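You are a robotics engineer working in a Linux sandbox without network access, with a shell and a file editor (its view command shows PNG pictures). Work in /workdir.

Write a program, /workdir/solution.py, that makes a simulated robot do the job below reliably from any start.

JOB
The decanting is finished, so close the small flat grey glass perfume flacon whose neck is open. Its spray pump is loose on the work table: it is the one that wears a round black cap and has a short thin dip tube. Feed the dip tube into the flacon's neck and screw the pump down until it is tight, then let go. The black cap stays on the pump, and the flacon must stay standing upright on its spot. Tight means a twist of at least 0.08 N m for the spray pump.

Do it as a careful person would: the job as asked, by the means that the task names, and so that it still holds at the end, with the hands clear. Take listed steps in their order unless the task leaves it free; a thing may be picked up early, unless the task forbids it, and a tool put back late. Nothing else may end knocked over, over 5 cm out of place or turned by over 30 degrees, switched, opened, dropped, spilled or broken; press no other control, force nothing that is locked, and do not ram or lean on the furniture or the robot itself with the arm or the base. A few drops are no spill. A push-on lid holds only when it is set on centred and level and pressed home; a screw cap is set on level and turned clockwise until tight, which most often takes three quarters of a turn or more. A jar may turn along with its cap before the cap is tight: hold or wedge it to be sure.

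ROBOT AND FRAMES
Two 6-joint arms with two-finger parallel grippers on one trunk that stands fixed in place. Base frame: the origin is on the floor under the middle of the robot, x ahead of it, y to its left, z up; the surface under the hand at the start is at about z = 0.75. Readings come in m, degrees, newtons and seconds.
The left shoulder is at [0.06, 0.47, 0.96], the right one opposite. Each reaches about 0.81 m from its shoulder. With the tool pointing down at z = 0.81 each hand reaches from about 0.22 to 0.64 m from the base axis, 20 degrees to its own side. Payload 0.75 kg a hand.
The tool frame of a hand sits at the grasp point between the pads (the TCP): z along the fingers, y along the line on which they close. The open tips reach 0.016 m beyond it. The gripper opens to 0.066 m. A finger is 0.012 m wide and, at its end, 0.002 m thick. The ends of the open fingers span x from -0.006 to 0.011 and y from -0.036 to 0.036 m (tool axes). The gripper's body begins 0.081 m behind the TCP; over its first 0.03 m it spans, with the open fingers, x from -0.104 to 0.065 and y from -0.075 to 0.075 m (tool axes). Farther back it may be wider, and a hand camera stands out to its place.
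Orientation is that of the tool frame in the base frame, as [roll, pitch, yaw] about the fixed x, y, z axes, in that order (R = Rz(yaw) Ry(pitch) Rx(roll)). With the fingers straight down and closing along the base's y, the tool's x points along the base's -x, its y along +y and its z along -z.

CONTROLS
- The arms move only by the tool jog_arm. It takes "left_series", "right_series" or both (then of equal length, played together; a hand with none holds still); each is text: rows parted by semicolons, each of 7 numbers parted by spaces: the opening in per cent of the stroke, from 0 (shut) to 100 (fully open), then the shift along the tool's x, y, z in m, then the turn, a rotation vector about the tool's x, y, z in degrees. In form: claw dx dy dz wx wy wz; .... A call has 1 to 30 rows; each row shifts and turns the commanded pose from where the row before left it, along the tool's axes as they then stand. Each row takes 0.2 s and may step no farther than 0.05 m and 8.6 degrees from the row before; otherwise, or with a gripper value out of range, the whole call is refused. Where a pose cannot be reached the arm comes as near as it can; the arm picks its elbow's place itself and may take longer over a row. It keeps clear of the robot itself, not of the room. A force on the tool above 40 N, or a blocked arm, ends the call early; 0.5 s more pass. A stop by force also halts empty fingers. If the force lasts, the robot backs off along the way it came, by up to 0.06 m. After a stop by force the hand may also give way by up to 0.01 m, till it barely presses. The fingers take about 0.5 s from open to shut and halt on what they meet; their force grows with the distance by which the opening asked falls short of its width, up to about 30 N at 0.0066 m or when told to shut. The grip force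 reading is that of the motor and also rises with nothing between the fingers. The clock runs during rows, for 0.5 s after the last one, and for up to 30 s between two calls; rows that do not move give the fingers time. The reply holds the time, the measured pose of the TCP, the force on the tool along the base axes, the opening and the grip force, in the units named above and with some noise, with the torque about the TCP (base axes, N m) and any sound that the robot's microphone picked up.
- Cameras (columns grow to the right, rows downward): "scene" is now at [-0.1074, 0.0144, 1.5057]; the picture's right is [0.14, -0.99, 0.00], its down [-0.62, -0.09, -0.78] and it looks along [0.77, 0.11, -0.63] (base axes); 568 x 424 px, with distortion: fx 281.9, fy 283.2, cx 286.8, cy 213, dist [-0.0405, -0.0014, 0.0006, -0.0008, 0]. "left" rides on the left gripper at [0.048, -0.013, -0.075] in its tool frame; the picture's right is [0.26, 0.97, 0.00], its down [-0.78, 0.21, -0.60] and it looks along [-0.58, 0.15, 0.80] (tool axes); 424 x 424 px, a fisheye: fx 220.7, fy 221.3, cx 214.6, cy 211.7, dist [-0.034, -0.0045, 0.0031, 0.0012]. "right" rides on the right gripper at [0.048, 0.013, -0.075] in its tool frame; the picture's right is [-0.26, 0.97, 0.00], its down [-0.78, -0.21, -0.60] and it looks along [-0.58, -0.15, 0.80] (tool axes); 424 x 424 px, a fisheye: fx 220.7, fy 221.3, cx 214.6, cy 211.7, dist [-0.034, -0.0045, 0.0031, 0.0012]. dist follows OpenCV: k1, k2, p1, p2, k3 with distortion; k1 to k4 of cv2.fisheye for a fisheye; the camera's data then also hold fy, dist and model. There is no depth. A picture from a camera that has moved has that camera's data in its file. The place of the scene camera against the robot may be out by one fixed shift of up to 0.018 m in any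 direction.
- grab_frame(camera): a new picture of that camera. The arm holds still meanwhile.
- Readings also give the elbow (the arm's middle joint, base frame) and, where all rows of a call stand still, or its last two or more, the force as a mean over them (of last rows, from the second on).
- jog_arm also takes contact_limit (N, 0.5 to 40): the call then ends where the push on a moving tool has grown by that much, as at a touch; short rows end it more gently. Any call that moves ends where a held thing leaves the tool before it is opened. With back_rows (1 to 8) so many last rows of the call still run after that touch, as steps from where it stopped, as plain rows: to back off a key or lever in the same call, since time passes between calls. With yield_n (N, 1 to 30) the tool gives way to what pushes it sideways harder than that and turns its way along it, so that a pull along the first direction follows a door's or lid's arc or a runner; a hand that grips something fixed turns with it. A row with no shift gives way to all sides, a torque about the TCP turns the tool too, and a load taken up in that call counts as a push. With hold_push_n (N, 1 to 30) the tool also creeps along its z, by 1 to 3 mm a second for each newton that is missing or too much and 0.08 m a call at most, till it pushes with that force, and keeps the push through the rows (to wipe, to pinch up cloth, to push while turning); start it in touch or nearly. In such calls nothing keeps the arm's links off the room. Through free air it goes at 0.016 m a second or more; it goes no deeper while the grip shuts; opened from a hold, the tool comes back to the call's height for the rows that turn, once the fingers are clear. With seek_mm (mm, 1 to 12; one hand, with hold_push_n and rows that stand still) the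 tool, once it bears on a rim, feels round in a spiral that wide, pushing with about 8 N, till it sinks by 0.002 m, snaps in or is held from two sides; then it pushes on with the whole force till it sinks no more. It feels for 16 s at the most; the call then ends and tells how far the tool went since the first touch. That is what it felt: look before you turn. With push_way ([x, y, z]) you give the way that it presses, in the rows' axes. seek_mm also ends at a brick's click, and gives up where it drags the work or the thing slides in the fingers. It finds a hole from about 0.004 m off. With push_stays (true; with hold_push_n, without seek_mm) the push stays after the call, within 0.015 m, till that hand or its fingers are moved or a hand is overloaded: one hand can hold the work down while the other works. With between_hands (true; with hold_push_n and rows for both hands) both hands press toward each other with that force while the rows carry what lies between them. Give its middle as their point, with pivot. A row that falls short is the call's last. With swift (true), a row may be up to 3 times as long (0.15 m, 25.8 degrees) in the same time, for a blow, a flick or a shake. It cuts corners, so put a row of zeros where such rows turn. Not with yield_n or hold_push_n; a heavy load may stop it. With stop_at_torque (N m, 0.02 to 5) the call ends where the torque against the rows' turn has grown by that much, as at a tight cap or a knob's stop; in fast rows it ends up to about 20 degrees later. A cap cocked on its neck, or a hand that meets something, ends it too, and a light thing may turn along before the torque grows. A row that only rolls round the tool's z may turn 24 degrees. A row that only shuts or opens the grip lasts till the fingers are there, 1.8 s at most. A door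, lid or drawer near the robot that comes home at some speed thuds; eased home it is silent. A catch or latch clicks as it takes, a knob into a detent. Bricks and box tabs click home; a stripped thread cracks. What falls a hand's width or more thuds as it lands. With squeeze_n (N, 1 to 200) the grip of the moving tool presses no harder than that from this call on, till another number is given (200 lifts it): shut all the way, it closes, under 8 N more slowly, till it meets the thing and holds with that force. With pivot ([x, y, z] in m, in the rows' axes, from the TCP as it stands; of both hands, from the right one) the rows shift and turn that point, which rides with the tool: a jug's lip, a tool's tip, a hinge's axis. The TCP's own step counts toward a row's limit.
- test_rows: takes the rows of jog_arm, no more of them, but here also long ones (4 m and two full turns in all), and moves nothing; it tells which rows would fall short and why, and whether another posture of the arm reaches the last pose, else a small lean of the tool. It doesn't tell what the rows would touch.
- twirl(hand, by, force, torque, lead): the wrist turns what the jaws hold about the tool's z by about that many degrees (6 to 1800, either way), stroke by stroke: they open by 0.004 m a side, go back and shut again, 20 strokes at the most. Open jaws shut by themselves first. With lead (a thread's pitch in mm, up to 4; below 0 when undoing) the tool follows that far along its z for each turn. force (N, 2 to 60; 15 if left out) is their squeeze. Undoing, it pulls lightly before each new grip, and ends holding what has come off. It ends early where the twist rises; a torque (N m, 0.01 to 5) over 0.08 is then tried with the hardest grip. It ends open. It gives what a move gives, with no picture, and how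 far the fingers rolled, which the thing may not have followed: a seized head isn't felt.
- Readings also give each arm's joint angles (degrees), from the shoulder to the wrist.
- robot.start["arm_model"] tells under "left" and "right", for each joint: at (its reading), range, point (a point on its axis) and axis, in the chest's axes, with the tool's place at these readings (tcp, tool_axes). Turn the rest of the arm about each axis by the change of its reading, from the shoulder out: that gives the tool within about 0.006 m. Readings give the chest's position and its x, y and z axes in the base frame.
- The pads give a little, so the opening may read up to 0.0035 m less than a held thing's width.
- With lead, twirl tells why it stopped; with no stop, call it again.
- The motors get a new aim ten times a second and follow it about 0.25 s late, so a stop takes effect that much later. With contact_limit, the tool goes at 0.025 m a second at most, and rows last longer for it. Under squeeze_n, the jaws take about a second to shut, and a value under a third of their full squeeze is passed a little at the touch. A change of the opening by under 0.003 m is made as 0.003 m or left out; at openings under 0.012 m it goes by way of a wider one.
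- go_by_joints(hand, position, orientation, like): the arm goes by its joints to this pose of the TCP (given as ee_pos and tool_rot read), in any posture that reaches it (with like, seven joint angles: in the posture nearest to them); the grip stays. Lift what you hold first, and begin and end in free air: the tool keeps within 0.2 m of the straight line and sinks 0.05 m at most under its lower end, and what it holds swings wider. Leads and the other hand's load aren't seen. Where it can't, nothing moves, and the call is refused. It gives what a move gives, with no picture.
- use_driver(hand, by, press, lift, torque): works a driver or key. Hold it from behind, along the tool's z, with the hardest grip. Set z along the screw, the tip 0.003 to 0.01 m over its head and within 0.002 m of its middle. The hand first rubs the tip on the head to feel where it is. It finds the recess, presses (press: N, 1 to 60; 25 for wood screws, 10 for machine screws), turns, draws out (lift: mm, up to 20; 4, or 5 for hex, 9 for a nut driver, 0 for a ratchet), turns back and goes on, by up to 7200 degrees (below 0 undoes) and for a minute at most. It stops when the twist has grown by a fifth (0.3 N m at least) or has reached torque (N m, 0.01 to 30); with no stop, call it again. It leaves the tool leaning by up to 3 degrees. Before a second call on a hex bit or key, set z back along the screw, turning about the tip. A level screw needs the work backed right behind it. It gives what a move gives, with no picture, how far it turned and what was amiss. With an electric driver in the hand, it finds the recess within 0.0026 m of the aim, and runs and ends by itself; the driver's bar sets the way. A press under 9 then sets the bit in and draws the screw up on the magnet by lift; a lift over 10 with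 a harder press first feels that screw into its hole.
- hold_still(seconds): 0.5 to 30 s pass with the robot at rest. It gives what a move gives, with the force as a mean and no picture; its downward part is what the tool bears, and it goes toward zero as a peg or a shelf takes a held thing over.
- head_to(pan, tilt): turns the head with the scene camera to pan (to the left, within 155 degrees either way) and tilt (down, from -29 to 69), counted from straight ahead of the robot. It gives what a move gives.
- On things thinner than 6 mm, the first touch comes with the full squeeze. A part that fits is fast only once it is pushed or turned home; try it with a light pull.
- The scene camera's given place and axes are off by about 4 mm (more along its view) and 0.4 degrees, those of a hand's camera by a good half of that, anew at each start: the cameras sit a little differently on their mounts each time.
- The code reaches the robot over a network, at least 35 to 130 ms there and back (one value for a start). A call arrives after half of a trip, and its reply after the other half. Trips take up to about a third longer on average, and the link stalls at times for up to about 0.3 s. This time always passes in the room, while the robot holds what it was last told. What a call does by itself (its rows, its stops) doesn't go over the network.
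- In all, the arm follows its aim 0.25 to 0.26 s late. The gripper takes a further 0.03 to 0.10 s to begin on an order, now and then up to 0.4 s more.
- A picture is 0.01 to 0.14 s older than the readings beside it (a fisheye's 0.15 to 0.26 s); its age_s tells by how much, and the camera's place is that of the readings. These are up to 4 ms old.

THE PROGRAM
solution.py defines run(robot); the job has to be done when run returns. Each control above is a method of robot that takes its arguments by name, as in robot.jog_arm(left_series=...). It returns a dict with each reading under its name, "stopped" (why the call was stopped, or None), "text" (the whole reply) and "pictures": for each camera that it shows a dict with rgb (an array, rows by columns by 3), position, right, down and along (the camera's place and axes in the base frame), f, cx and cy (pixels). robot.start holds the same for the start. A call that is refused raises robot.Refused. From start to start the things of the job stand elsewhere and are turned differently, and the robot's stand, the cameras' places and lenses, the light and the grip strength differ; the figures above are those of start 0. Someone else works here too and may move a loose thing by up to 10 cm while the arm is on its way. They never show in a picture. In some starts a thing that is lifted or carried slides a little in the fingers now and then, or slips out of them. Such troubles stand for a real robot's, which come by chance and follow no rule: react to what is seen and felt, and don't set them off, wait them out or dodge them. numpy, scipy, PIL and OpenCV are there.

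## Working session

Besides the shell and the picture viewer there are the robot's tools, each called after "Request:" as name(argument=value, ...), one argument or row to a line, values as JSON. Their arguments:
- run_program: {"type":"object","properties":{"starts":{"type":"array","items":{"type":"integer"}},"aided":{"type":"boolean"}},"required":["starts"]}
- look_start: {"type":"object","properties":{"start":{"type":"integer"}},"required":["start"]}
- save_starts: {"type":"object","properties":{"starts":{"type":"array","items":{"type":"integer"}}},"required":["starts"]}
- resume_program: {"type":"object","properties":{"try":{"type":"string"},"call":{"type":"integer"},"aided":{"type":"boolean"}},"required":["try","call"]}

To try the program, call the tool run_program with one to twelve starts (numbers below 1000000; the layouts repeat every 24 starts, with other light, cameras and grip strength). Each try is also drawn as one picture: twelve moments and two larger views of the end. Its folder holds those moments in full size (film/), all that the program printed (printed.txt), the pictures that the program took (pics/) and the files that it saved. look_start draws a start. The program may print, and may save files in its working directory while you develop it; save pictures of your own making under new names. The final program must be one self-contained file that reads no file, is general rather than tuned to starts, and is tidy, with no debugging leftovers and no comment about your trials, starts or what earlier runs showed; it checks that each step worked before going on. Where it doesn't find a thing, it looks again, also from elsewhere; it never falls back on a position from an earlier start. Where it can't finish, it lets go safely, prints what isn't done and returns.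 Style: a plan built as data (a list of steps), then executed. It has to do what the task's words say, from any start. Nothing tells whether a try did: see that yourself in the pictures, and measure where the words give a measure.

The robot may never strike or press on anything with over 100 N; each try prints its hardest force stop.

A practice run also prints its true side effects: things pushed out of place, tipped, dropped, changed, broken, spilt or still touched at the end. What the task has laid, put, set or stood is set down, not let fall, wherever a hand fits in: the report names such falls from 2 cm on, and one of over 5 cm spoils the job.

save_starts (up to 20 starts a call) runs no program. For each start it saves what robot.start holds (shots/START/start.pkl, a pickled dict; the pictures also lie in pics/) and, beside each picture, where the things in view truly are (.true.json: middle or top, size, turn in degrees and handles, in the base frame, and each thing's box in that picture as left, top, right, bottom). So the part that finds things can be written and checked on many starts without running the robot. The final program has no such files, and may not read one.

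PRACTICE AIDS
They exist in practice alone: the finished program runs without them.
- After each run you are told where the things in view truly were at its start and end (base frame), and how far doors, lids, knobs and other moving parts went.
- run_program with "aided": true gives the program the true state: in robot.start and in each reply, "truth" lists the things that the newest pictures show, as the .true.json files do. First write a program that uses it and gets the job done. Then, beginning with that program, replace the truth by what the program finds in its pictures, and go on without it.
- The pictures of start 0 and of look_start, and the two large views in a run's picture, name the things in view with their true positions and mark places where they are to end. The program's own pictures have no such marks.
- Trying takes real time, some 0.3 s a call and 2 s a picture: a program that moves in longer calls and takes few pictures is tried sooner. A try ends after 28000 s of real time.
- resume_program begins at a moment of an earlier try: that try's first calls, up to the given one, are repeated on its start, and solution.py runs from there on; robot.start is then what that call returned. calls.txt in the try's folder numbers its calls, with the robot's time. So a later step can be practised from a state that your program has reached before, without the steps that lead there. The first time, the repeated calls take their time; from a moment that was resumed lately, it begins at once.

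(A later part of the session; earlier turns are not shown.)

```bash
cd /workdir && ls && wc -l src/*.py dev/*.py && cat src/a_geometry.py src/b_vision.py
```

```text
an1.py
an2.py
an3.py
an4.py
an5.py
an6.py
build.sh
cam.py
dev
lib0.py
m.png
m1.png
mont.py
pics
runs
shots
solution.py
src
start0
t1.py
t_c.py
t_close.py
t_finger.py
t_fits.py
t_g.sh
t_j.py
t_last.py
t_mask.py
t_plan.py
t_scene.py
t_search.py
t_sum.py
t_v.py
t_wood.py
tab.py
tools.py
   102 src/a_geometry.py
   322 src/b_vision.py
   253 src/c_arm.py
   201 src/d_planning.py
   535 src/e_job.py
    53 src/h_plan.py
   128 dev/aid.py
    94 dev/arm.py
    48 dev/base.py
    25 dev/collect.py
    44 dev/exp1.py
    29 dev/exp2.py
    24 dev/exp3.py
    12 dev/exp4.py
    16 dev/exp_joint.py
    18 dev/exph.py
    32 dev/kin.py
    67 dev/vis.py
  2003 total
"""Close the small perfume flacon: feed its spray pump into the neck and screw it tight."""
from collections import namedtuple
from functools import partial
from itertools import product

import cv2
import numpy as np
from scipy.linalg import block_diag
from scipy.spatial.transform import Rotation

UP = np.array([0.0, 0.0, 1.0])
TABLE = 0.75

# The pump, measured along its axis from the middle of its black cap.
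CAP_RADIUS, CAP_HALF, HOUSING_END, TUBE_END = 0.011, 0.014, 0.022, 0.047
# The flacon, measured from the middle of its mouth.
FLACON_HEIGHT, FLACON_HALF_WIDTH, FLACON_HALF_DEPTH = 0.052, 0.027, 0.0115
SEATED = 0.008          # height of the cap's middle over the mouth when the pump sits on the thread


class Setback(Exception):
    """A step did not work out."""


# ---------------------------------------------------------------- geometry

def unit(v):
    v = np.asarray(v, float)
    return v / np.linalg.norm(v, axis=-1, keepdims=True)


def length(v):
    return np.linalg.norm(v, axis=-1)


def turn(vector):
    """Rotation matrix of a rotation vector in degrees."""
    return Rotation.from_rotvec(vector, degrees=True).as_matrix()


def turn_vector(matrix):
    return Rotation.from_matrix(matrix).as_rotvec(degrees=True)


def about(axis, degrees):
    """Rotation matrices about one of the base axes."""
    angle = np.radians(np.asarray(degrees, float))
    k = "xyz".index(axis)
    i, j = (k + 1) % 3, (k + 2) % 3
    matrix = np.zeros(angle.shape + (3, 3))
    matrix[..., k, k] = 1
    matrix[..., i, i] = matrix[..., j, j] = np.cos(angle)
    matrix[..., j, i], matrix[..., i, j] = np.sin(angle), -np.sin(angle)
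    return matrix


def apply(matrix, vector):
    return (matrix @ np.asarray(vector, float)[..., None])[..., 0]


def heading(degrees):
    return about("z", degrees)[..., 0]


def azimuth(v):
    return np.degrees(np.arctan2(v[..., 1], v[..., 0]))


def wrap(degrees, period=360):
    return (degrees + period / 2) % period - period / 2


def frame(z, y):
    z = unit(z)
    y = unit(y - z * (y @ z))
    return np.column_stack([np.cross(y, z), y, z])


def righting(direction):
    """The least rotation that points a downward direction straight down."""
    return turn(np.degrees(np.cross(direction, -UP)))


def leaning(toward, lean, spin=0.0):
    """Tool axes with the fingers `lean` degrees off the vertical, pointing to the azimuth `toward`.

    With no spin the hand camera is on the lower side."""
    return about("z", toward) @ about("y", 180.0 - np.asarray(lean)) @ about("z", spin)


def ring(radius, z, count=24):
    return heading(np.arange(count) * 360 / count) * radius + z * UP


def slab(a, b, chamfer, z):
    return np.array([[i * x, j * y, z] for i in (1, -1) for j in (1, -1)
                     for x, y in ((a, b - chamfer), (a - chamfer, b))])


def choices(*ranges):
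    """Every combination of the given values, as one array for each range."""
    return np.array(list(product(*ranges)), float).T


# ---------------------------------------------------------------- vision

CAP_SHAPE = np.vstack([ring(CAP_RADIUS, -CAP_HALF), ring(CAP_RADIUS, CAP_HALF - 0.0005)])
PUMP_SHAPE = np.vstack([CAP_SHAPE, ring(0.001, TUBE_END, 6)])
BODY_SHAPE = np.vstack([slab(FLACON_HALF_WIDTH, FLACON_HALF_DEPTH, 0.003, -FLACON_HEIGHT),
                        slab(FLACON_HALF_WIDTH, FLACON_HALF_DEPTH, 0.003, -0.012),
                        slab(0.0235, 0.009, 0.0025, -0.008)])
LAYERS = {"red": (1, 0, 0), "blue": (0, 0, 1), "light": (0.33, 0.34, 0.33),
          "pale": (-1, 0, 1), "grey": (-2, 2.6, -0.6)}
MAP_STEP = 0.002

Sight = namedtuple("Sight", "place axes score")
NOTHING = Sight(np.array([0.4, 0.0, TABLE]), np.eye(3), 0.0)


def ranked(sights):
    return sorted([*sights, NOTHING], key=lambda sight: -sight.score)


class View:
    """One picture, the camera that took it and, for a hand's camera, that hand's pose and opening."""

    def __init__(self, picture, hand=None):
        self.picture, self.hand = picture, hand
        self.eye = np.array(picture["position"], float)
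        u, _, v = np.linalg.svd(np.column_stack([picture[k] for k in ("right", "down", "along")]))
        self.axes = u @ v
        self.layers = {}
        tints, light = self.layer("grey", 1.5), self.layer("light", 1.5)
        wooden = (tints < -0.2) & (tints > -0.9) & (light > 4)
        self.wood_tint, self.wood_light = (np.median(tints[wooden]), np.median(light[wooden])) if wooden.any() else (-0.4, 4.8)

    def pixel_at(self, point):
        """The size of a pixel, in metres, at a point."""
        return length(point - self.eye) / self.picture["f"]

    def project(self, points):
        x, y, z = np.moveaxis((points - self.eye) @ self.axes, -1, 0)
        p, k = self.picture, self.picture["dist"]
        if p["model"] == "fisheye":
            r = np.hypot(x, y) + 1e-12
            t = np.arctan2(r, z)
            gain = t * np.polyval([k[3], k[2], k[1], k[0], 1], t * t) / r
            u, v = x * gain, y * gain
        else:
            x, y = x / z, y / z
            r2 = x * x + y * y
            gain = np.polyval([k[4], k[1], k[0], 1], r2)
            u = x * gain + 2 * k[2] * x * y + k[3] * (r2 + 2 * x * x)
            v = y * gain + 2 * k[3] * x * y + k[2] * (r2 + 2 * y * y)
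        return np.stack([u * p["f"] + p["cx"], v * p["fy"] + p["cy"]], -1)

    def shows(self, points):
        """Whether the lines of sight to these points lie in the picture and pass the hand's own fingers."""
        pixels, size = self.project(points), np.array(self.picture["rgb"].shape[1::-1])
        shown = ((pixels > 3) & (pixels < size - 4)).all(-1)
        if self.hand:
            place, axes, opening = self.hand
            shown &= length(pixels - [self.picture["cx"], self.picture["cy"]]) < 1.02 * self.picture["f"]
            eye, rays = (self.eye - place) @ axes, (points - self.eye) @ axes
            for face in (0.012, 0.007, 0.002, -0.003, -0.008):
                hit = eye + rays * (face - eye[0]) / np.minimum(rays[..., :1], -1e-6)
                shown &= (hit[..., 2] > 0.019) | ((np.abs(hit[..., 1]) < opening / 2 - 0.001) & (hit[..., 2] > -0.055))
        return shown

    def layer(self, name, blur):
        """One mix of the logarithms of the colours, or the strength of the edges."""
        if (name, blur) not in self.layers:
            if name == "edges":
                slope = np.hypot(*(cv2.Sobel(self.layer("light", 0.7), -1, k, 1 - k) / 8 for k in (0, 1)))
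                self.layers[name, blur] = cv2.GaussianBlur(np.minimum(slope, 0.12), (0, 0), blur)
            else:
                logs = np.log(cv2.GaussianBlur(np.float32(self.picture["rgb"]), (0, 0), blur) + 10)
                self.layers[name, blur] = logs @ np.float32(LAYERS[name])
        return self.layers[name, blur]

    def at(self, name, blur, pixels):
        return cv2.remap(self.layer(name, blur), np.float32(pixels), None,
                         cv2.INTER_LINEAR, borderMode=cv2.BORDER_REPLICATE)

    def greyness(self, blur, pixels):
        """About 0 on the table's wood, 1 on what is black, grey or white, and -1 on what is red."""
        return np.clip(1.25 * (1 - self.at("grey", blur, pixels) / self.wood_tint), -1, 1)

    def wood(self, pixels):
        return np.clip(4 * (0.85 - np.abs(self.greyness(1.0, pixels))), 0, 1)

    def glass(self, pixels, wood=0.0, full=1.0):
        """From 0 on wood of the given greyness to 1 on what is greyer by `full` without being dark."""
        bright = np.clip(4 * (self.at("light", 1.0, pixels) - self.wood_light + 0.75), 0, 1)
        return np.clip((self.greyness(1.0, pixels) - wood) / full, 0, 1) * bright

    def across(self, points, normals, places, axes):
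        """Pixels of a model's points for many poses, their normals in the picture, and weights for their mean."""
        pixels = self.project(places[:, None] + points @ axes.transpose(0, 2, 1))
        steps = self.project(places[0] + (points + 1e-4 * normals) @ axes[0].T) - pixels[0]
        shown = self.shows(places[0] + (points + 0.001 * normals) @ axes[0].T)
        return pixels, unit(steps), shown / max(shown.sum(), 0.7 * len(shown))


def outline(shape, eye, count):
    """Points and outward normals on the silhouette of a convex shape."""
    centre = shape.mean(0)
    seen = (shape - eye) @ frame(centre - eye, np.array([0.31, 0.52, 0.79]))
    flat = seen[:, :2] / seen[:, 2:]
    first = cv2.convexHull(np.float32(flat), returnPoints=False).ravel()
    second = np.roll(first, -1)
    run = np.r_[0, np.cumsum(length(flat[second] - flat[first]))]
    where = np.interp((np.arange(count) + 0.5) / count * run[-1], run, np.arange(len(run)))
    a, b = shape[first[where.astype(int)]], shape[second[where.astype(int)]]
    points = a + (b - a) * (where % 1)[:, None]
    normals = unit(np.cross(b - a, points - eye))
    return points, normals * np.sign(((points - centre) * normals).sum(1, keepdims=True))


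def cap_score(view, places, axes, width):
    """How much darker the picture is on the cap's wall than beside it; the glossy top may have any shade."""
    def steps(points, normals):
        pixels, normals, weights = view.across(points, normals, places, axes)
        outer, inner = pixels + normals * width, pixels - normals * width
        red, blue = (view.at(name, 0.6 * width, outer) - view.at(name, 0.6 * width, inner) for name in ("red", "blue"))
        return red, np.maximum(np.abs(red), np.abs(red - blue)), weights

    eye = (view.eye - places[0]) @ axes[0]
    points, normals = outline(CAP_SHAPE, eye, 64)
    darker, other, weights = steps(points, normals)
    on_top = (points[:, 2] < 1e-6 - CAP_HALF) & (eye[2] < -CAP_HALF)
    marks = np.where(on_top, 0.75 * np.tanh(other / 0.5), np.tanh(darker / 0.5))
    if on_top.any():
        near = points[on_top] * [-1, -1, 1]
        facing = near[:, :2] @ eye[:2] > CAP_RADIUS ** 2
        marks[:, on_top] += 0.6 * facing * np.tanh(steps(near, normals[on_top])[0] / 0.5)
    return marks @ weights


def tube_ridge(view, places, axes, width, stations):
    """How much whiter the picture is on the pump's axis than beside it, at these stations."""
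    eye = (view.eye - places[0]) @ axes[0]
    pixels, normals, _ = view.across(np.outer(stations, UP), unit(np.cross(UP, eye)), places, axes)
    aside = normals * (width + 0.0012 / view.pixel_at(places[0]))
    ridge = 0
    for name in ("blue", "pale"):
        on, left, right = (view.at(name, 0.6 * width, pixels + s) for s in (0, aside, -aside))
        ridge = ridge + on - np.maximum(left, right)
    return ridge


def pump_score(view, places, axes, width, shown=TUBE_END):
    """A black cap with a white tube, of which so much, counted from the cap's middle, is in the open."""
    score = cap_score(view, places, axes, width)
    stations = np.linspace(HOUSING_END - 0.002, TUBE_END - 0.002, 14)
    if shown > stations[1]:
        ridge = tube_ridge(view, places, axes, width, stations[stations < shown])
        score = score + 0.6 * np.tanh(ridge / 0.3).mean(1)
    if shown >= TUBE_END:
        ends = tube_ridge(view, places, axes, width, TUBE_END + width * view.pixel_at(places[0]) * np.array([-1, 1, 2]))
        score = score + 0.15 * np.tanh((ends[:, 0] - np.maximum(ends[:, 1:].max(1), 0)) / 0.6)
    return score


def glass_score(view, places, axes, width):
    """How well the flacon's silhouette parts grey glass from brown wood of a like brightness."""
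    eye = (view.eye - places[0]) @ axes[0]
    pixels, normals, weights = view.across(*outline(BODY_SHAPE, eye, 96), places, axes)
    blur = 0.6 * width
    outer, inner = pixels + normals * width, pixels - normals * width
    grey = view.greyness(blur, inner) - np.maximum(view.greyness(blur, outer), -0.15)
    step = np.abs(view.at("light", blur, inner) - view.at("light", blur, outer))
    return (np.tanh(grey / 0.5) * np.clip(2 - step / 0.5, 0, 1)) @ weights


def flacon_score(view, places, axes, width):
    """How well the flacon's silhouette follows its rim in a close picture, also against sheen or white."""
    eye = (view.eye - places[0]) @ axes[0]
    pixels, normals, weights = view.across(*outline(BODY_SHAPE, eye, 96), places, axes)
    blur, sides = 0.6 * width, (pixels + normals * width, pixels - normals * width)
    outer, inner = (1 - view.at("grey", blur, side) / view.wood_tint for side in sides)
    outer = np.maximum(outer, -0.12)
    step = np.abs(np.subtract(*(view.at("light", blur, side) for side in sides)))
    grey = np.tanh((inner - outer) / (0.45 * np.maximum(1 - outer, 0.35)))
    grey *= np.clip(2 - step / 0.5, 0, 1) * np.clip((0.9 - outer) / 0.2, 0, 1)
    rim, beyond = (view.at("edges", 0.4 * width, pixels + normals * s) for s in (0.75 - width / 2, 1 + width))
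    return (grey + 0.5 * np.tanh((rim - beyond) / 0.04)) @ weights


def capped_score(view, places, axes, width):
    """A cap that stands on the neck of a flacon."""
    return cap_score(view, places + SEATED * axes[..., 2], axes * [1, -1, -1], width)


def closed_score(view, places, axes, width):
    return capped_score(view, places, axes, width) + 0.5 * flacon_score(view, places, axes, width)


def mark(score, view, place, axes, width=1.5):
    return float(score(view, place[None], axes[None], width)[0])


def fit(score, view, guess, moves, doubt, widths, count):
    """Refine a pose by cross-entropy search, judging edges over so many pixels in each round.

    Each row of `moves` is a shift and a turn that span the search at first; `doubt` tells for
    each of them how many times as far the guess may plausibly be off."""
    random = np.random.default_rng(0)
    mean, cover = np.zeros(6), np.eye(6)
    for width in widths:
        tries = mean + random.standard_normal((count, 6)) @ np.linalg.cholesky(cover + 1e-9 * np.eye(6)).T
        tries[0] = mean
        shifts, turns = np.hsplit(tries @ moves, 2)
        marks = score(view, guess.place + shifts, turn(turns) @ guess.axes, width)
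        marks = marks - 0.004 * ((tries / doubt) ** 2).sum(1)
        best = tries[np.argsort(-marks)[:count // 10]] - mean
        mean, cover = mean + best.mean(0), 0.3 * cover + 0.7 * best.T @ best / len(best)
    place, axes = guess.place + mean @ moves[:, :3], turn(mean @ moves[:, 3:]) @ guess.axes
    return Sight(place, axes, mark(score, view, place, axes, widths[-1]))


def refine(score, view, guess, shift, lean, spin=0.0, depth=0.0, pitch=0.0):
    """Fit a thing that is known to about `shift` metres across the line of sight and `depth` along it.

    In degrees, it may `lean` sideways, `pitch` toward the camera and `spin` about the vertical."""
    across, upward, along = frame(guess.place - view.eye, UP).T
    moves = block_diag([shift * across, shift * upward, depth * along],
                       [lean * np.cross(across, UP), pitch * across, spin * UP])
    first = max(1.5, 0.8 * shift / view.pixel_at(guess.place))
    widths = np.round(2 * np.geomspace(first, 1.5, 4)) / 2
    return fit(score, view, guess, moves, [2, 2, 2, 2, 1, 2], [*np.repeat(widths, 3), 1.5, 1.5], 240)


def offsets(reach, step=0.0028):
    """A grid of offsets within a circle, the nearest first."""
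    grid = choices(*[np.arange(-(reach // step), reach // step + 1) * step] * 2).T
    return grid[np.argsort(length(grid))][:np.sum(length(grid) <= reach)]


def scan(score, view, places, axes):
    """The best of these places for a thing that is turned this way, judged roughly."""
    width = max(1.0, round(0.005 / view.pixel_at(places[0])) / 2)
    marks = score(view, places, np.broadcast_to(axes, (len(places), 3, 3)), width)
    return Sight(places[np.argmax(marks)], axes, marks.max())


def seek(score, view, guess, reach, lean=0, spin=0):
    """Fit a thing that may be `reach` off across the line of sight, and lean and spin by so many degrees."""
    basis = frame(guess.place - view.eye, UP)
    twists = product(offsets(lean, 6) @ [np.cross(basis[:, 0], UP), basis[:, 0]], range(-spin, spin + 1, 10))
    starts = [scan(score, view, guess.place + offsets(reach) @ basis.T[:2], turn(tilt + yaw * UP) @ guess.axes)
              for tilt, yaw in twists]
    return ranked(refine(score, view, start, 0.003, 2, spin=3, depth=0.004, pitch=2)
                  for start in [guess, *ranked(starts)[:min(3, len(starts))]])[0]


def table_map(centre, half, z):
    x, y = (np.arange(c - h, c + h, MAP_STEP) for c, h in zip(centre, np.broadcast_to(half, 2)))
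    return np.stack([*np.meshgrid(x, y, indexing="ij"), np.full((len(x), len(y)), z)], -1)


def disc(radius):
    return cv2.getStructuringElement(cv2.MORPH_ELLIPSE, (2 * int(radius / MAP_STEP) + 1,) * 2)


def share(view, measure, points):
    """The mean of a measure over those of the points that the picture shows."""
    shown = view.shows(points)
    return float((measure(view.project(points)) * shown).sum() / max(shown.sum(), 0.6 * shown.size))


def blobs(view, grid, values, size):
    """Places of a map where a patch stands out from the bare wood round it, the plainest first."""
    shown = view.shows(grid)
    values = np.where(shown, values, np.median(values[shown]) if shown.any() else 0)
    values = cv2.GaussianBlur(np.float32(values), (0, 0), 0.003 / MAP_STEP)
    stands = cv2.morphologyEx(values, cv2.MORPH_TOPHAT, disc(size))
    stands = cv2.GaussianBlur(stands, (0, 0), 0.3 * size / MAP_STEP)
    peaks = (stands == cv2.dilate(stands, disc(0.6 * size))) & (stands > 0.05)
    marks = [height * share(view, view.wood, spot + ring(1.5 * size, 0, 48)[None]) ** 2
             for spot, height in zip(grid[peaks], stands[peaks])]
    return grid[peaks][np.argsort(marks)[::-1][:5]]


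def search(score, shape, view, spots, poses, sag):
    """Fits of a thing that rests on bare wood at one of the spots, turned like one of the poses.

    `sag` is how far its height may seem to be off."""
    found = []
    for spot in spots:
        pixel = view.pixel_at(spot)
        widths = [max(1.0, round(2 * w / pixel) / 2) for w in (0.0025, 0.0016, 0.001)]
        starts = ranked(scan(score, view, spot + offsets(0.015) @ np.eye(3)[:2], axes) for axes in poses)
        sight = ranked(fit(score, view, start, np.diag([0.002, 0.002, sag, 0, 0, 5]), [4, 4, 1, 1, 1, 4],
                           np.repeat(widths, 3), 120) for start in starts[:3])[0]
        points, normals = outline(shape, (view.eye - sight.place) @ sight.axes, 48)
        around = sight.place + (points + max(0.006, 3.5 * pixel) * normals)[None] @ sight.axes.T
        found.append(sight._replace(score=sight.score * min(1, 1.3 * share(view, view.wood, around)) ** 2))
    return found


def search_pump(view, centre, half):
    """Sightings of the lying pump within a window on the table, the best first."""
    grid = table_map(centre, half, TABLE + CAP_RADIUS)
    spots = blobs(view, grid, -view.at("red", 0.6, view.project(grid)), 0.02)
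    poses = [frame(heading(a), UP) for a in np.arange(0, 360, 7.5)]
    return ranked(search(pump_score, PUMP_SHAPE, view, spots, poses, 0.006 if view.hand else 0.001))


def search_flacon(view, centre, half):
    """Sightings of the standing flacon within a window on the table, the best first."""
    grid = table_map(centre, np.add(half, 0.03), TABLE + FLACON_HEIGHT / 2)
    spots = blobs(view, grid, view.glass(view.project(grid)), 0.035) + UP * FLACON_HEIGHT / 2
    poses = about("z", range(0, 180, 12))
    found = []
    for sight in search(glass_score, BODY_SHAPE, view, spots, poses, 0.006 if view.hand else 0.001):
        points, _ = outline(BODY_SHAPE, (view.eye - sight.place) @ sight.axes, 48)
        rings = points.mean(0) + (points - points.mean(0)) * np.array([1.3, 0.3, 0.6, 0.8])[:, None, None]
        rings = sight.place + rings @ sight.axes.T
        wood = max(0, np.percentile(view.greyness(1.0, view.project(rings[:1])), 35))
        glassy = share(view, partial(view.glass, wood=wood, full=0.35), rings[1:])
        whole = min(1, 1.3 * view.shows(rings).mean())
        found.append(sight._replace(score=sight.score * min(1, 1.1 * glassy) ** 3 * whole ** 2))
    return ranked(found)
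```

```bash
cd /workdir && cat src/c_arm.py src/d_planning.py
```

```text
# ---------------------------------------------------------------- arms

FULL_OPENING = 0.066
REACH = 0.578                                           # farther out, joint friction reads as a large force
PLAY = np.array([0.16, 0.63, 0.4, 0.2, 0.2, 0.2])       # degrees by which friction holds each joint back
STIFFNESS = np.array([5.0, 5.4, 7.0, 1.0, 1.0, 1.0])    # N m per degree
SHOULDER = np.eye(6)[1]

Posture = namedtuple("Posture", "place axes elbow wrist")


class Linkage:
    """Kinematics of one arm, for many poses at once, with the wrist always bent the same way."""

    def __init__(self, start, side):
        model = start["arm_model"][side]
        shoulder, elbow, wrist = np.array(model["point"])[[1, 3, 5]]
        self.sign = -1 if side == "left" else 1
        self.shoulder = np.array(start["chest position"]) + shoulder
        self.upper, self.fore = length(elbow - shoulder), length(wrist - elbow)
        self.hand = length(np.array(model["tcp"]) - wrist)
        ahead = (elbow - shoulder) @ heading(self.sign * model["at"][0])
        self.crank = np.degrees(np.arctan2(ahead, (elbow - shoulder)[2])) - model["at"][1]
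        self.limits = np.delete(np.array(model["range"]), 2, 0) + [4, -4]
        self.limits[2, 0] = self.bend(REACH) + self.crank
        self.limits[4, 0] = 12

    def bend(self, distance):
        cosine = (distance ** 2 - self.upper ** 2 - self.fore ** 2) / (2 * self.upper * self.fore)
        return np.degrees(np.arccos(np.clip(cosine, -1, 1)))

    def posture(self, joints):
        q = np.moveaxis(np.asarray(joints), -1, 0)
        base = about("z", self.sign * q[0])
        elbow = self.shoulder + (base @ about("y", q[1] + self.crank))[..., 2] * self.upper
        fore = base @ about("y", q[1] + q[2])
        wrist = elbow + fore[..., 2] * self.fore
        axes = fore @ about("z", self.sign * q[3]) @ about("y", q[4]) @ about("z", self.sign * q[5])
        return Posture(wrist + axes[..., 2] * self.hand, axes, elbow, wrist)

    def joints(self, place, axes):
        wrist = place - axes[..., 2] * self.hand - self.shoulder
        bend = self.bend(length(wrist))
        lifted = np.arctan2(self.fore * np.sin(np.radians(bend)), self.upper + self.fore * np.cos(np.radians(bend)))
        pitch = np.degrees(np.arctan2(length(wrist[..., :2]), wrist[..., 2]) - lifted)
        m = np.swapaxes(about("z", azimuth(wrist)) @ about("y", pitch + bend), -1, -2) @ axes
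        return np.stack([self.sign * azimuth(wrist), pitch - self.crank, bend + self.crank,
                         self.sign * azimuth(m[..., 2]), np.degrees(np.arccos(np.clip(m[..., 2, 2], -1, 1))),
                         self.sign * np.degrees(np.arctan2(m[..., 2, 1], -m[..., 2, 0]))], -1)

    def slack(self, joints):
        """Degrees to the nearest limit; below zero where the posture is not to be used."""
        return np.minimum(joints - self.limits[:, 0], self.limits[:, 1] - joints).min(-1)

    def jacobian(self, joints):
        """Shift (m) and turn (degrees) of the tool for each degree of each joint."""
        now, moved = self.posture(joints), self.posture(joints + 0.01 * np.eye(6))
        return np.hstack([moved.place - now.place, turn_vector(moved.axes @ now.axes.T)]).T / 0.01

    def band(self, joints):
        """The middle and the half width of the commands that leave these joints standing.

        The shoulder sags and sticks the more, the farther out it carries the wrist."""
        out = length((self.posture(joints).wrist - self.shoulder)[:2])
        return joints + SHOULDER * (0.72 - 2.8 * out), PLAY + SHOULDER * 1.1 * out

    def bearing(self, joints, force):
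        """By how much the commands must lead for the tool to bear down with this force."""
        return -np.degrees(self.jacobian(joints)[2]) * force / STIFFNESS


class Link:
    """The robot and its latest readings."""

    def __init__(self, robot):
        self.robot, self.readings = robot, robot.start

    def call(self, control, **arguments):
        try:
            reply = getattr(self.robot, control)(**arguments)
        except self.robot.Refused as refusal:
            raise Setback(f"{control} was refused: {refusal}") from refusal
        self.readings = {**self.readings, **reply}
        return reply

    def view(self, camera, hand=None):
        return View(self.call("grab_frame", camera=camera)["pictures"][camera], hand)


class Arm:
    """One arm, steered by its joints so that their play and sag can be allowed for."""

    def __init__(self, link, side):
        self.link, self.side = link, side
        self.linkage = Linkage(link.robot.start, side)
        self.camera = np.array([0.048, 0.013 * self.linkage.sign, -0.075])
        self.opening = min(float(self.read("gripper_width")), FULL_OPENING)
        self.load = None            # the held pump, in the tool's frame
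        self.aim = self.joints      # the joints as commanded
        self.bias = np.zeros(6)     # how far the friction's band has been found to be off

    def read(self, name):
        return np.array(self.link.readings[f"{self.side}_{name}"], float)

    @property
    def place(self):
        return self.read("ee_pos")

    @property
    def axes(self):
        return Rotation.from_euler("xyz", self.read("tool_rot"), degrees=True).as_matrix()

    @property
    def joints(self):
        """The joint readings, refined by the finer reading of the tool's place."""
        joints = np.delete(self.read("joint angles"), 2)
        miss = self.place - self.linkage.posture(joints).place
        system = np.vstack([self.linkage.jacobian(joints)[:3] * 1000, np.eye(6)])
        return joints + np.linalg.lstsq(system, np.r_[miss * 1000, np.zeros(6)], rcond=None)[0]

    @property
    def strain(self):
        """Where each command lies within the friction's band: at -1 or 1 the joint is about to move."""
        middle, play = self.linkage.band(self.joints)
        return (self.aim - middle - self.bias) / play

    def in_base(self, sight):
        return Sight(self.place + self.axes @ sight.place, self.axes @ sight.axes, sight.score)

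    def in_tool(self, sight):
        return Sight((sight.place - self.place) @ self.axes, self.axes.T @ sight.axes, sight.score)

    def view(self):
        return self.link.view(self.side, (self.place, self.axes, float(self.read("gripper_width"))))

    def rows(self, aims, pace):
        """Rows that lead the command through these joint values, at a share of the greatest pace."""
        joints = [self.aim]
        for aim in aims:
            fine = self.linkage.posture(np.linspace(joints[-1], aim, 9))
            shift = length(np.diff(fine.place, axis=0)).max() * 8
            twist = length(turn_vector(fine.axes[1:] @ fine.axes[:-1].transpose(0, 2, 1))).max() * 8
            count = max(shift / 0.045, twist / 8.2, np.abs(aim - joints[-1]).max() / 10) / pace
            joints.extend(np.linspace(joints[-1], aim, max(1, int(np.ceil(count))) + 1)[1:])
        places, axes, _, _ = self.linkage.posture(np.array(joints))
        return [[*((places[i + 1] - places[i]) @ axes[i]), *turn_vector(axes[i].T @ axes[i + 1])]
                for i in range(len(joints) - 1)]

    def command(self, aims, pace=1.0, rest=1, **options):
        """Send the command through these joint values; returns why it was stopped, or None."""
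        claw = 100 * self.opening / FULL_OPENING
        rows = [" ".join(f"{v:.6f}" for v in (claw, *row)) for row in self.rows(aims, pace) + [[0] * 6] * rest]
        stopped = None
        while rows and not stopped:
            series = {f"{self.side}_series": ";".join(rows[:30])}
            stopped, rows = self.link.call("jog_arm", **series, **options)["stopped"], rows[30:]
        if len(aims):
            self.aim = np.array(aims[-1])
        if stopped or np.abs(self.aim - self.joints).max() > 12:
            self.aim = self.joints
        return stopped

    def lead(self, joints, strain, force=0.0):
        """The command that strains these joints so against their friction and bears down with a force."""
        middle, play = self.linkage.band(joints)
        return middle + self.bias + strain * play + self.linkage.bearing(joints, force)

    def follow(self, path, pace=1.0):
        """Draw the joints along a path, taking up their play wherever they reverse."""
        last, strain, aims = self.joints, self.strain, []
        for joints in path:
            way, far = np.sign(joints - last), np.abs(joints - last)
            needed = np.where(far > 1, way, np.where(far > 0.03, way * np.maximum(way * strain, 0.85), strain))
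            if np.abs(needed - strain).max() > 1 and far.max() > 0.6:
                aims.append(self.lead(last, needed))
            aims.append(self.lead(joints, needed))
            last, strain = joints, needed
        stopped = self.command(aims, pace)
        if stopped:
            raise Setback(f"the {self.side} arm was stopped: {stopped}")
        self.bias += 0.35 * (far > 1) * np.clip(last - self.joints, -1, 1)

    def bear_along(self, path, force, pace=1.0, **options):
        """Follow a path while bearing down with about this force; returns why it was stopped, or None."""
        path = np.array([self.joints, *path])
        speed = np.gradient(path, axis=0) if len(path) > 1 else np.zeros((1, 6))
        loaded, moving = np.sign(self.linkage.bearing(path[0], force)), np.clip(np.abs(speed) / 0.15 - 0.5, 0, 1)
        strains = moving * np.sign(speed) + (1 - moving) * loaded
        return self.command([self.lead(*pair, force) for pair in zip(path, strains)], pace, **options)

    def relax(self):
        """Take the push off the tool without moving it."""
        self.command([self.lead(self.joints, np.clip(self.strain, -0.6, 0.6) * (1 - SHOULDER))])

    def line(self, place, axes):
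        """The joints along a straight line from where the tool is."""
        twist = turn_vector(axes @ self.axes.T)
        count = int(np.ceil(max(1, length(place - self.place) / 0.025, length(twist) / 8)))
        share = np.arange(1, count + 1)[:, None] / count
        return self.linkage.joints(self.place + share * (place - self.place), turn(share * twist) @ self.axes)

    def move(self, place, axes=None, within=None, pace=0.6):
        """Move in a straight line, and then trim the pose until it is right to `within` metres."""
        axes = self.axes if axes is None else axes
        path = self.line(place, axes)
        jumps = np.abs(np.diff([self.joints, *path], axis=0)).max()
        if self.linkage.slack(path).min() < min(-9, self.linkage.slack(self.joints) - 1) or jumps > 60:
            raise Setback(f"the {self.side} arm cannot reach there")
        self.follow(path, pace)
        for _ in range(4 if within else 0):
            if length(place - self.place) < within and length(turn_vector(axes @ self.axes.T)) < 1.2:
                break
            self.trim(place, axes)

    def trim(self, place, axes):
        """A small step toward a pose that avoids reversing the stickiest joints."""
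        joints, strain = self.joints, self.strain
        weights = np.repeat([1 / 0.0003, 1 / 0.5], 3)
        system = np.vstack([self.linkage.jacobian(joints) * weights[:, None], 0.7 * np.eye(6)])
        wanted = np.r_[np.r_[place - self.place, turn_vector(axes @ self.axes.T)] * weights, np.zeros(6)]
        options = []
        for used in ([0, 1, 2, 3, 4, 5], [0, 2, 3, 4, 5], [0, 3, 4, 5]):
            change = np.zeros(6)
            change[used] = np.linalg.lstsq(system[:, used], wanted, rcond=None)[0]
            reversing = (change * strain < -0.02) @ [0, 4, 1, 0, 0, 0]
            options.append((((system @ change - wanted) ** 2).sum() + reversing, change))
        self.follow([joints + min(options, key=lambda option: option[0])[1]])

    def lower(self, most, step=0.002):
        """Go down in short steps until something bears the tool; returns whether it does."""
        start, axes, stalls = self.place, self.axes, 0
        for _ in range(int(most / step) + 12):
            height = self.place[2]
            if stalls == 2 or start[2] - height > most - step / 2:
                break
            (self.trim if self.strain[1] > 0.7 else self.move)(np.r_[start[:2], height - step], axes)
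            stalls = stalls + 1 if height - self.place[2] < 0.4 * step and self.strain[1] > 1.25 else 0
        return start[2] - self.place[2] < most - step / 2

    def open(self, opening):
        if abs(opening - self.opening) > 0.001:
            self.opening, self.load = opening, None
            self.command([], rest=2)

    def shut(self, force):
        self.opening = 0.0
        if self.command([], squeeze_n=force):
            self.command([], squeeze_n=force)

    def holds_cap(self):
        return self.opening == 0 and abs(self.read("gripper_width") - 2 * CAP_RADIUS + 0.001) < 0.004


# ---------------------------------------------------------------- planning

DECK_EDGE, DECK_TOP = 0.22, 0.795       # the robot's own platform
CLUTTER_TOP = 0.93                      # whatever is not bare wood may stand this high
GLARE = 40                              # looking this way, the lamp's reflection hides the white tube
PAD = np.array([0.001, 0.0, 0.009])     # where the cap's middle lies between the fingers
PICK_OPENING = 0.036
HOVER = 0.075                           # this far over a grip the hand clears the flacon
FEED_SLANT = 35                         # the lean of the grip that can stand the pump upright

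# Balls that cover a finger (outward from the pad, along z, radius) and the rest of a hand (x, y, z, radius).
FINGER_BALLS = np.array([[0.002, 0.010, 0.006], [0.005, -0.002, 0.008], [0.007, -0.017, 0.011],
                         [0.011, -0.036, 0.016], [0.015, -0.060, 0.022]])
HAND_BALLS = np.array([[0, y, -0.097, 0.024] for y in (-0.055, -0.02, 0.02, 0.055)] + [
    [0.048, 0, -0.090, 0.022], [-0.05, 0, -0.115, 0.025], [-0.083, 0, -0.105, 0.028],
    [0, 0, -0.14, 0.04], [0, 0, -0.2, 0.045]])
TIP_CORNERS = np.array(list(product((-0.006, 0.011), (-0.02, 0.02), (0.016,))))
FINGERTIPS = 4                          # so many of the balls come first and may reach the table


def balls(arm, joints, opening, load=None):
    """Centres and radii of balls that cover an arm, the wider the less sure their place is."""
    place, axes, elbow, wrist = arm.linkage.posture(joints)
    half = max(opening / 2, CAP_RADIUS)
    hand = np.vstack([[[0.002, side * (half + y), z, r] for y, z, r in FINGER_BALLS for side in (1, -1)],
                      HAND_BALLS])
    if load:
        hand = np.vstack([hand, [*load.place, CAP_HALF], [*(load.place + TUBE_END * load.axes[:, 2]), 0.002]])
    centres = place[..., None, :] + hand[:, :3] @ np.swapaxes(axes, -1, -2)
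    forearm = wrist[..., None, :] + np.linspace(0.25, 1, 4)[:, None] * (elbow - wrist)[..., None, :]
    radii = hand[:, 3] + np.minimum(0.05 * length(hand[:, :3]), 0.008)
    return np.concatenate([centres, forearm], -2), np.r_[radii, [0.05] * 4]


def gap_between(first, second):
    """The least gap between two sets of balls."""
    distances = length(first[0][..., :, None, :] - second[0][..., None, :, :])
    return (distances - first[1][:, None] - second[1]).min((-1, -2))


def shortfall(value, wanted, scale):
    return (np.maximum(wanted - value, 0) / scale) ** 2


class Table:
    """What stands in the arms' way: the clutter round the bare wood, the robot's deck and the flacon."""

    def __init__(self, view):
        self.flacon = None
        self.chart(view)

    def chart(self, view):
        grid = table_map((0.4, 0.0), (0.45, 0.6), TABLE)
        wood = cv2.morphologyEx(np.uint8(view.wood(view.project(grid)) > 0.2), cv2.MORPH_OPEN, disc(0.008))
        bare = cv2.morphologyEx(wood, cv2.MORPH_CLOSE, disc(0.05)) | (grid[..., 0] < DECK_EDGE + 0.04)
        inside, outside = (cv2.distanceTransform(np.uint8(m), cv2.DIST_L2, 5) for m in (bare, 1 - bare))
        self.corner, self.free = grid[0, 0, :2], (inside - outside) * MAP_STEP

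    def room(self, points):
        """The level distance to the nearest clutter."""
        cells = np.clip((points[..., :2] - self.corner) / MAP_STEP, 0, np.array(self.free.shape) - 1).astype(int)
        return self.free[cells[..., 0], cells[..., 1]]

    def from_flacon(self, points):
        half = np.array([FLACON_HALF_WIDTH, FLACON_HALF_DEPTH])
        local = (points - self.flacon.place) @ about("z", azimuth(self.flacon.axes[:, 0]))
        aside = np.maximum(np.abs(local[..., :2]) - half, 0)
        return np.hypot(length(aside), np.maximum(points[..., 2] - TABLE - FLACON_HEIGHT + 0.006, 0))

    def gap(self, cover, flacon=True):
        """The least gap between a set of balls and anything that stands here."""
        centres, radii = cover
        x, z = centres[..., 0], centres[..., 2]
        gaps = [np.where(np.arange(len(radii)) < FINGERTIPS, 1.0, z - TABLE),
                np.hypot(np.maximum(x - DECK_EDGE, 0), np.maximum(z - DECK_TOP, 0)),
                np.hypot(np.maximum(self.room(centres) + 0.03, 0), np.maximum(z - CLUTTER_TOP, 0))]
        if flacon and self.flacon:
            gaps.append(self.from_flacon(centres))
        return (np.min(gaps, 0) - radii).min(-1)

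    def cost(self, arm, places, axes, opening, rise=0.0, flacon=True):
        """How awkward tool poses are, together with the poses `rise` above them; infinite where they cannot be."""
        total = 0
        for height in {0.0, rise / 2, rise}:
            joints = arm.linkage.joints(places + height * UP, axes)
            slack, gap = arm.linkage.slack(joints), self.gap(balls(arm, joints, opening), flacon)
            here = shortfall(slack, 12, 8) + shortfall(gap, 0.02, 0.008) + shortfall(joints[..., 4], 28, 12)
            total = np.maximum(total, np.where((slack > 0) & (gap > 0), here, np.inf))
        return total


def grip_pose(cap, tube, slant, spin, roll):
    """Tool poses that take a lying pump by its cap, slanted toward the tube and rolled about it."""
    axes = about("z", tube) @ about("x", roll) @ leaning(0.0, slant, spin)
    places = cap - axes @ PAD
    lowest = ((TIP_CORNERS - PAD) @ axes[..., 2, :, None])[..., 0].min(-1) + CAP_RADIUS
    return places + axes[..., 2] * (np.maximum(0.0015 - lowest, 0) / axes[..., 2, 2])[..., None], axes


def feed_pose(mouth, toward, height):
    """Tool poses that hold the pump upright with the cap's middle this far over the mouth."""
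    axes = leaning(toward, 90.0 - FEED_SLANT)
    return mouth + height * UP - axes @ PAD, axes


def screw_place(cap, axes):
    """Where the tool grips the upright cap, high enough to keep the fingertips off the flacon."""
    return cap + 0.003 * UP - axes @ PAD


class Stroke:
    """A clockwise turn of the tool about the upright cap, corrected by how the hand's camera sees the cap along it."""

    def __init__(self, first, span):
        self.first, self.span = first, span
        self.caps, self.leans = {}, []
        self.tilt, self.pull = np.eye(3), np.zeros(3)

    def axes(self, share):
        return self.tilt @ about("z", -self.span * np.asarray(share)) @ self.first

    def share(self, arm):
        twist = self.tilt.T @ arm.axes @ self.first.T @ about("z", self.span / 2)
        return 0.5 - turn_vector(twist)[2] / self.span

    def learn(self, share, eye, cap):
        """Take in a sighting of the cap; only its lean across the line of sight is trusted."""
        across = unit(np.cross(UP, cap.place - eye))
        self.caps[share] = cap.place
        self.leans.append((across[:2], across @ cap.axes[:, 2]))
        sides, leans = map(np.array, zip(*self.leans))
        lean = np.linalg.solve(sides.T @ sides + 0.05 * np.eye(2), sides.T @ leans)
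        self.tilt = turn(np.degrees(np.cross(UP, np.r_[lean, 1.0])))

    def shift(self, cap):
        """Begin at the cap's new place, and from now on pull against the way that it was dragged."""
        dragged = cap - self.caps[0.0]
        self.caps = {share: place + dragged for share, place in self.caps.items()}
        self.pull = np.clip(self.pull - 0.9 * dragged, -0.007, 0.007) * [1, 1, 0]

    def pose(self, share):
        curve = np.polyfit(list(self.caps), list(self.caps.values()), 2)
        axes = self.axes(share)
        return screw_place(np.power.outer(share, [2, 1, 0]) @ curve, axes), axes

    def path(self, arm, degrees):
        """The joints along the first so many degrees of the stroke, beginning where the tool is."""
        shares = np.linspace(0, degrees / self.span, 1 + round(degrees / 14))
        places, axes = self.pose(shares)
        joints = arm.linkage.joints(places + np.outer(shares, self.pull), axes)
        return joints[1:] - joints[0] + arm.joints


def viewpoints(arm, target):
    """Tool poses that have the target in the part of the hand's picture beyond the fingers, and the lines of sight."""
    toward, lean, spin, distance = choices(range(0, 360, 15), range(0, 81, 10), (0, 180), (0.13, 0.16, 0.2, 0.25))
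    axes = leaning(toward, lean, spin)
    sight = unit([0.033, 0, 0.016] - arm.camera) * distance[:, None]
    return target - apply(axes, arm.camera + sight), axes, apply(axes, sight)


def elevation(sight):
    return np.degrees(np.arcsin(-unit(sight)[..., 2]))


def dazzle(sight):
    """How much a line of sight runs into the glare on the table."""
    return shortfall(np.hypot(wrap(azimuth(sight) - GLARE), 0.7 * (elevation(sight) - 25)), 45, 10)


def cheapest(costs, what):
    if not np.isfinite(np.min(costs)):
        raise Setback(f"there is no room or reach to {what}")
    return np.unravel_index(np.argmin(costs), np.shape(costs))


def route(table, arm, other, goal):
    """Joint corners of the shortest way to a goal that stays high and clear of the table's things and the other arm."""
    def exits(joints):
        place, axes, _, _ = arm.linkage.posture(joints)
        options = [joints - [0, lift, 0, 0, 0, 0] for lift in (0, 5, 12, 22, 35)]
        options += list(arm.linkage.joints(place + np.outer([0.06, 0.12], 0.5 * UP - axes[:, 2]), axes))
        return [q for q in options if q is options[0] or (arm.linkage.slack(q) > -9 and np.abs(q - joints).max() < 50)]

    start, others = arm.joints, balls(other, other.joints, other.opening, other.load)
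    ways = []
    for out, back in product(exits(start), exits(goal)):
        corners = np.array([start, out, back, goal])
        path = np.vstack([np.linspace(a, b, n) for a, b, n in zip(corners, corners[1:], (5, 30, 5))])
        cover = balls(arm, path, arm.opening, arm.load)
        lowest = (cover[0][..., 2] - cover[1]).min(-1) - TABLE - FLACON_HEIGHT
        gaps = np.array([table.gap(cover), gap_between(cover, others), lowest])
        wanted = np.minimum(np.minimum(gaps[:, :1], gaps[:, -1:]) - 0.002, 0.025)
        lack = np.maximum(wanted - gaps, 0).max()
        ways.append((1e4 * lack + np.abs(np.diff(corners, axis=0)).max(1).sum(), lack, corners[1:]))
    _, lack, corners = min(ways, key=lambda way: way[0])
    if lack > 0.015:
        raise Setback(f"the {arm.side} arm has no clear way")
    return corners
```

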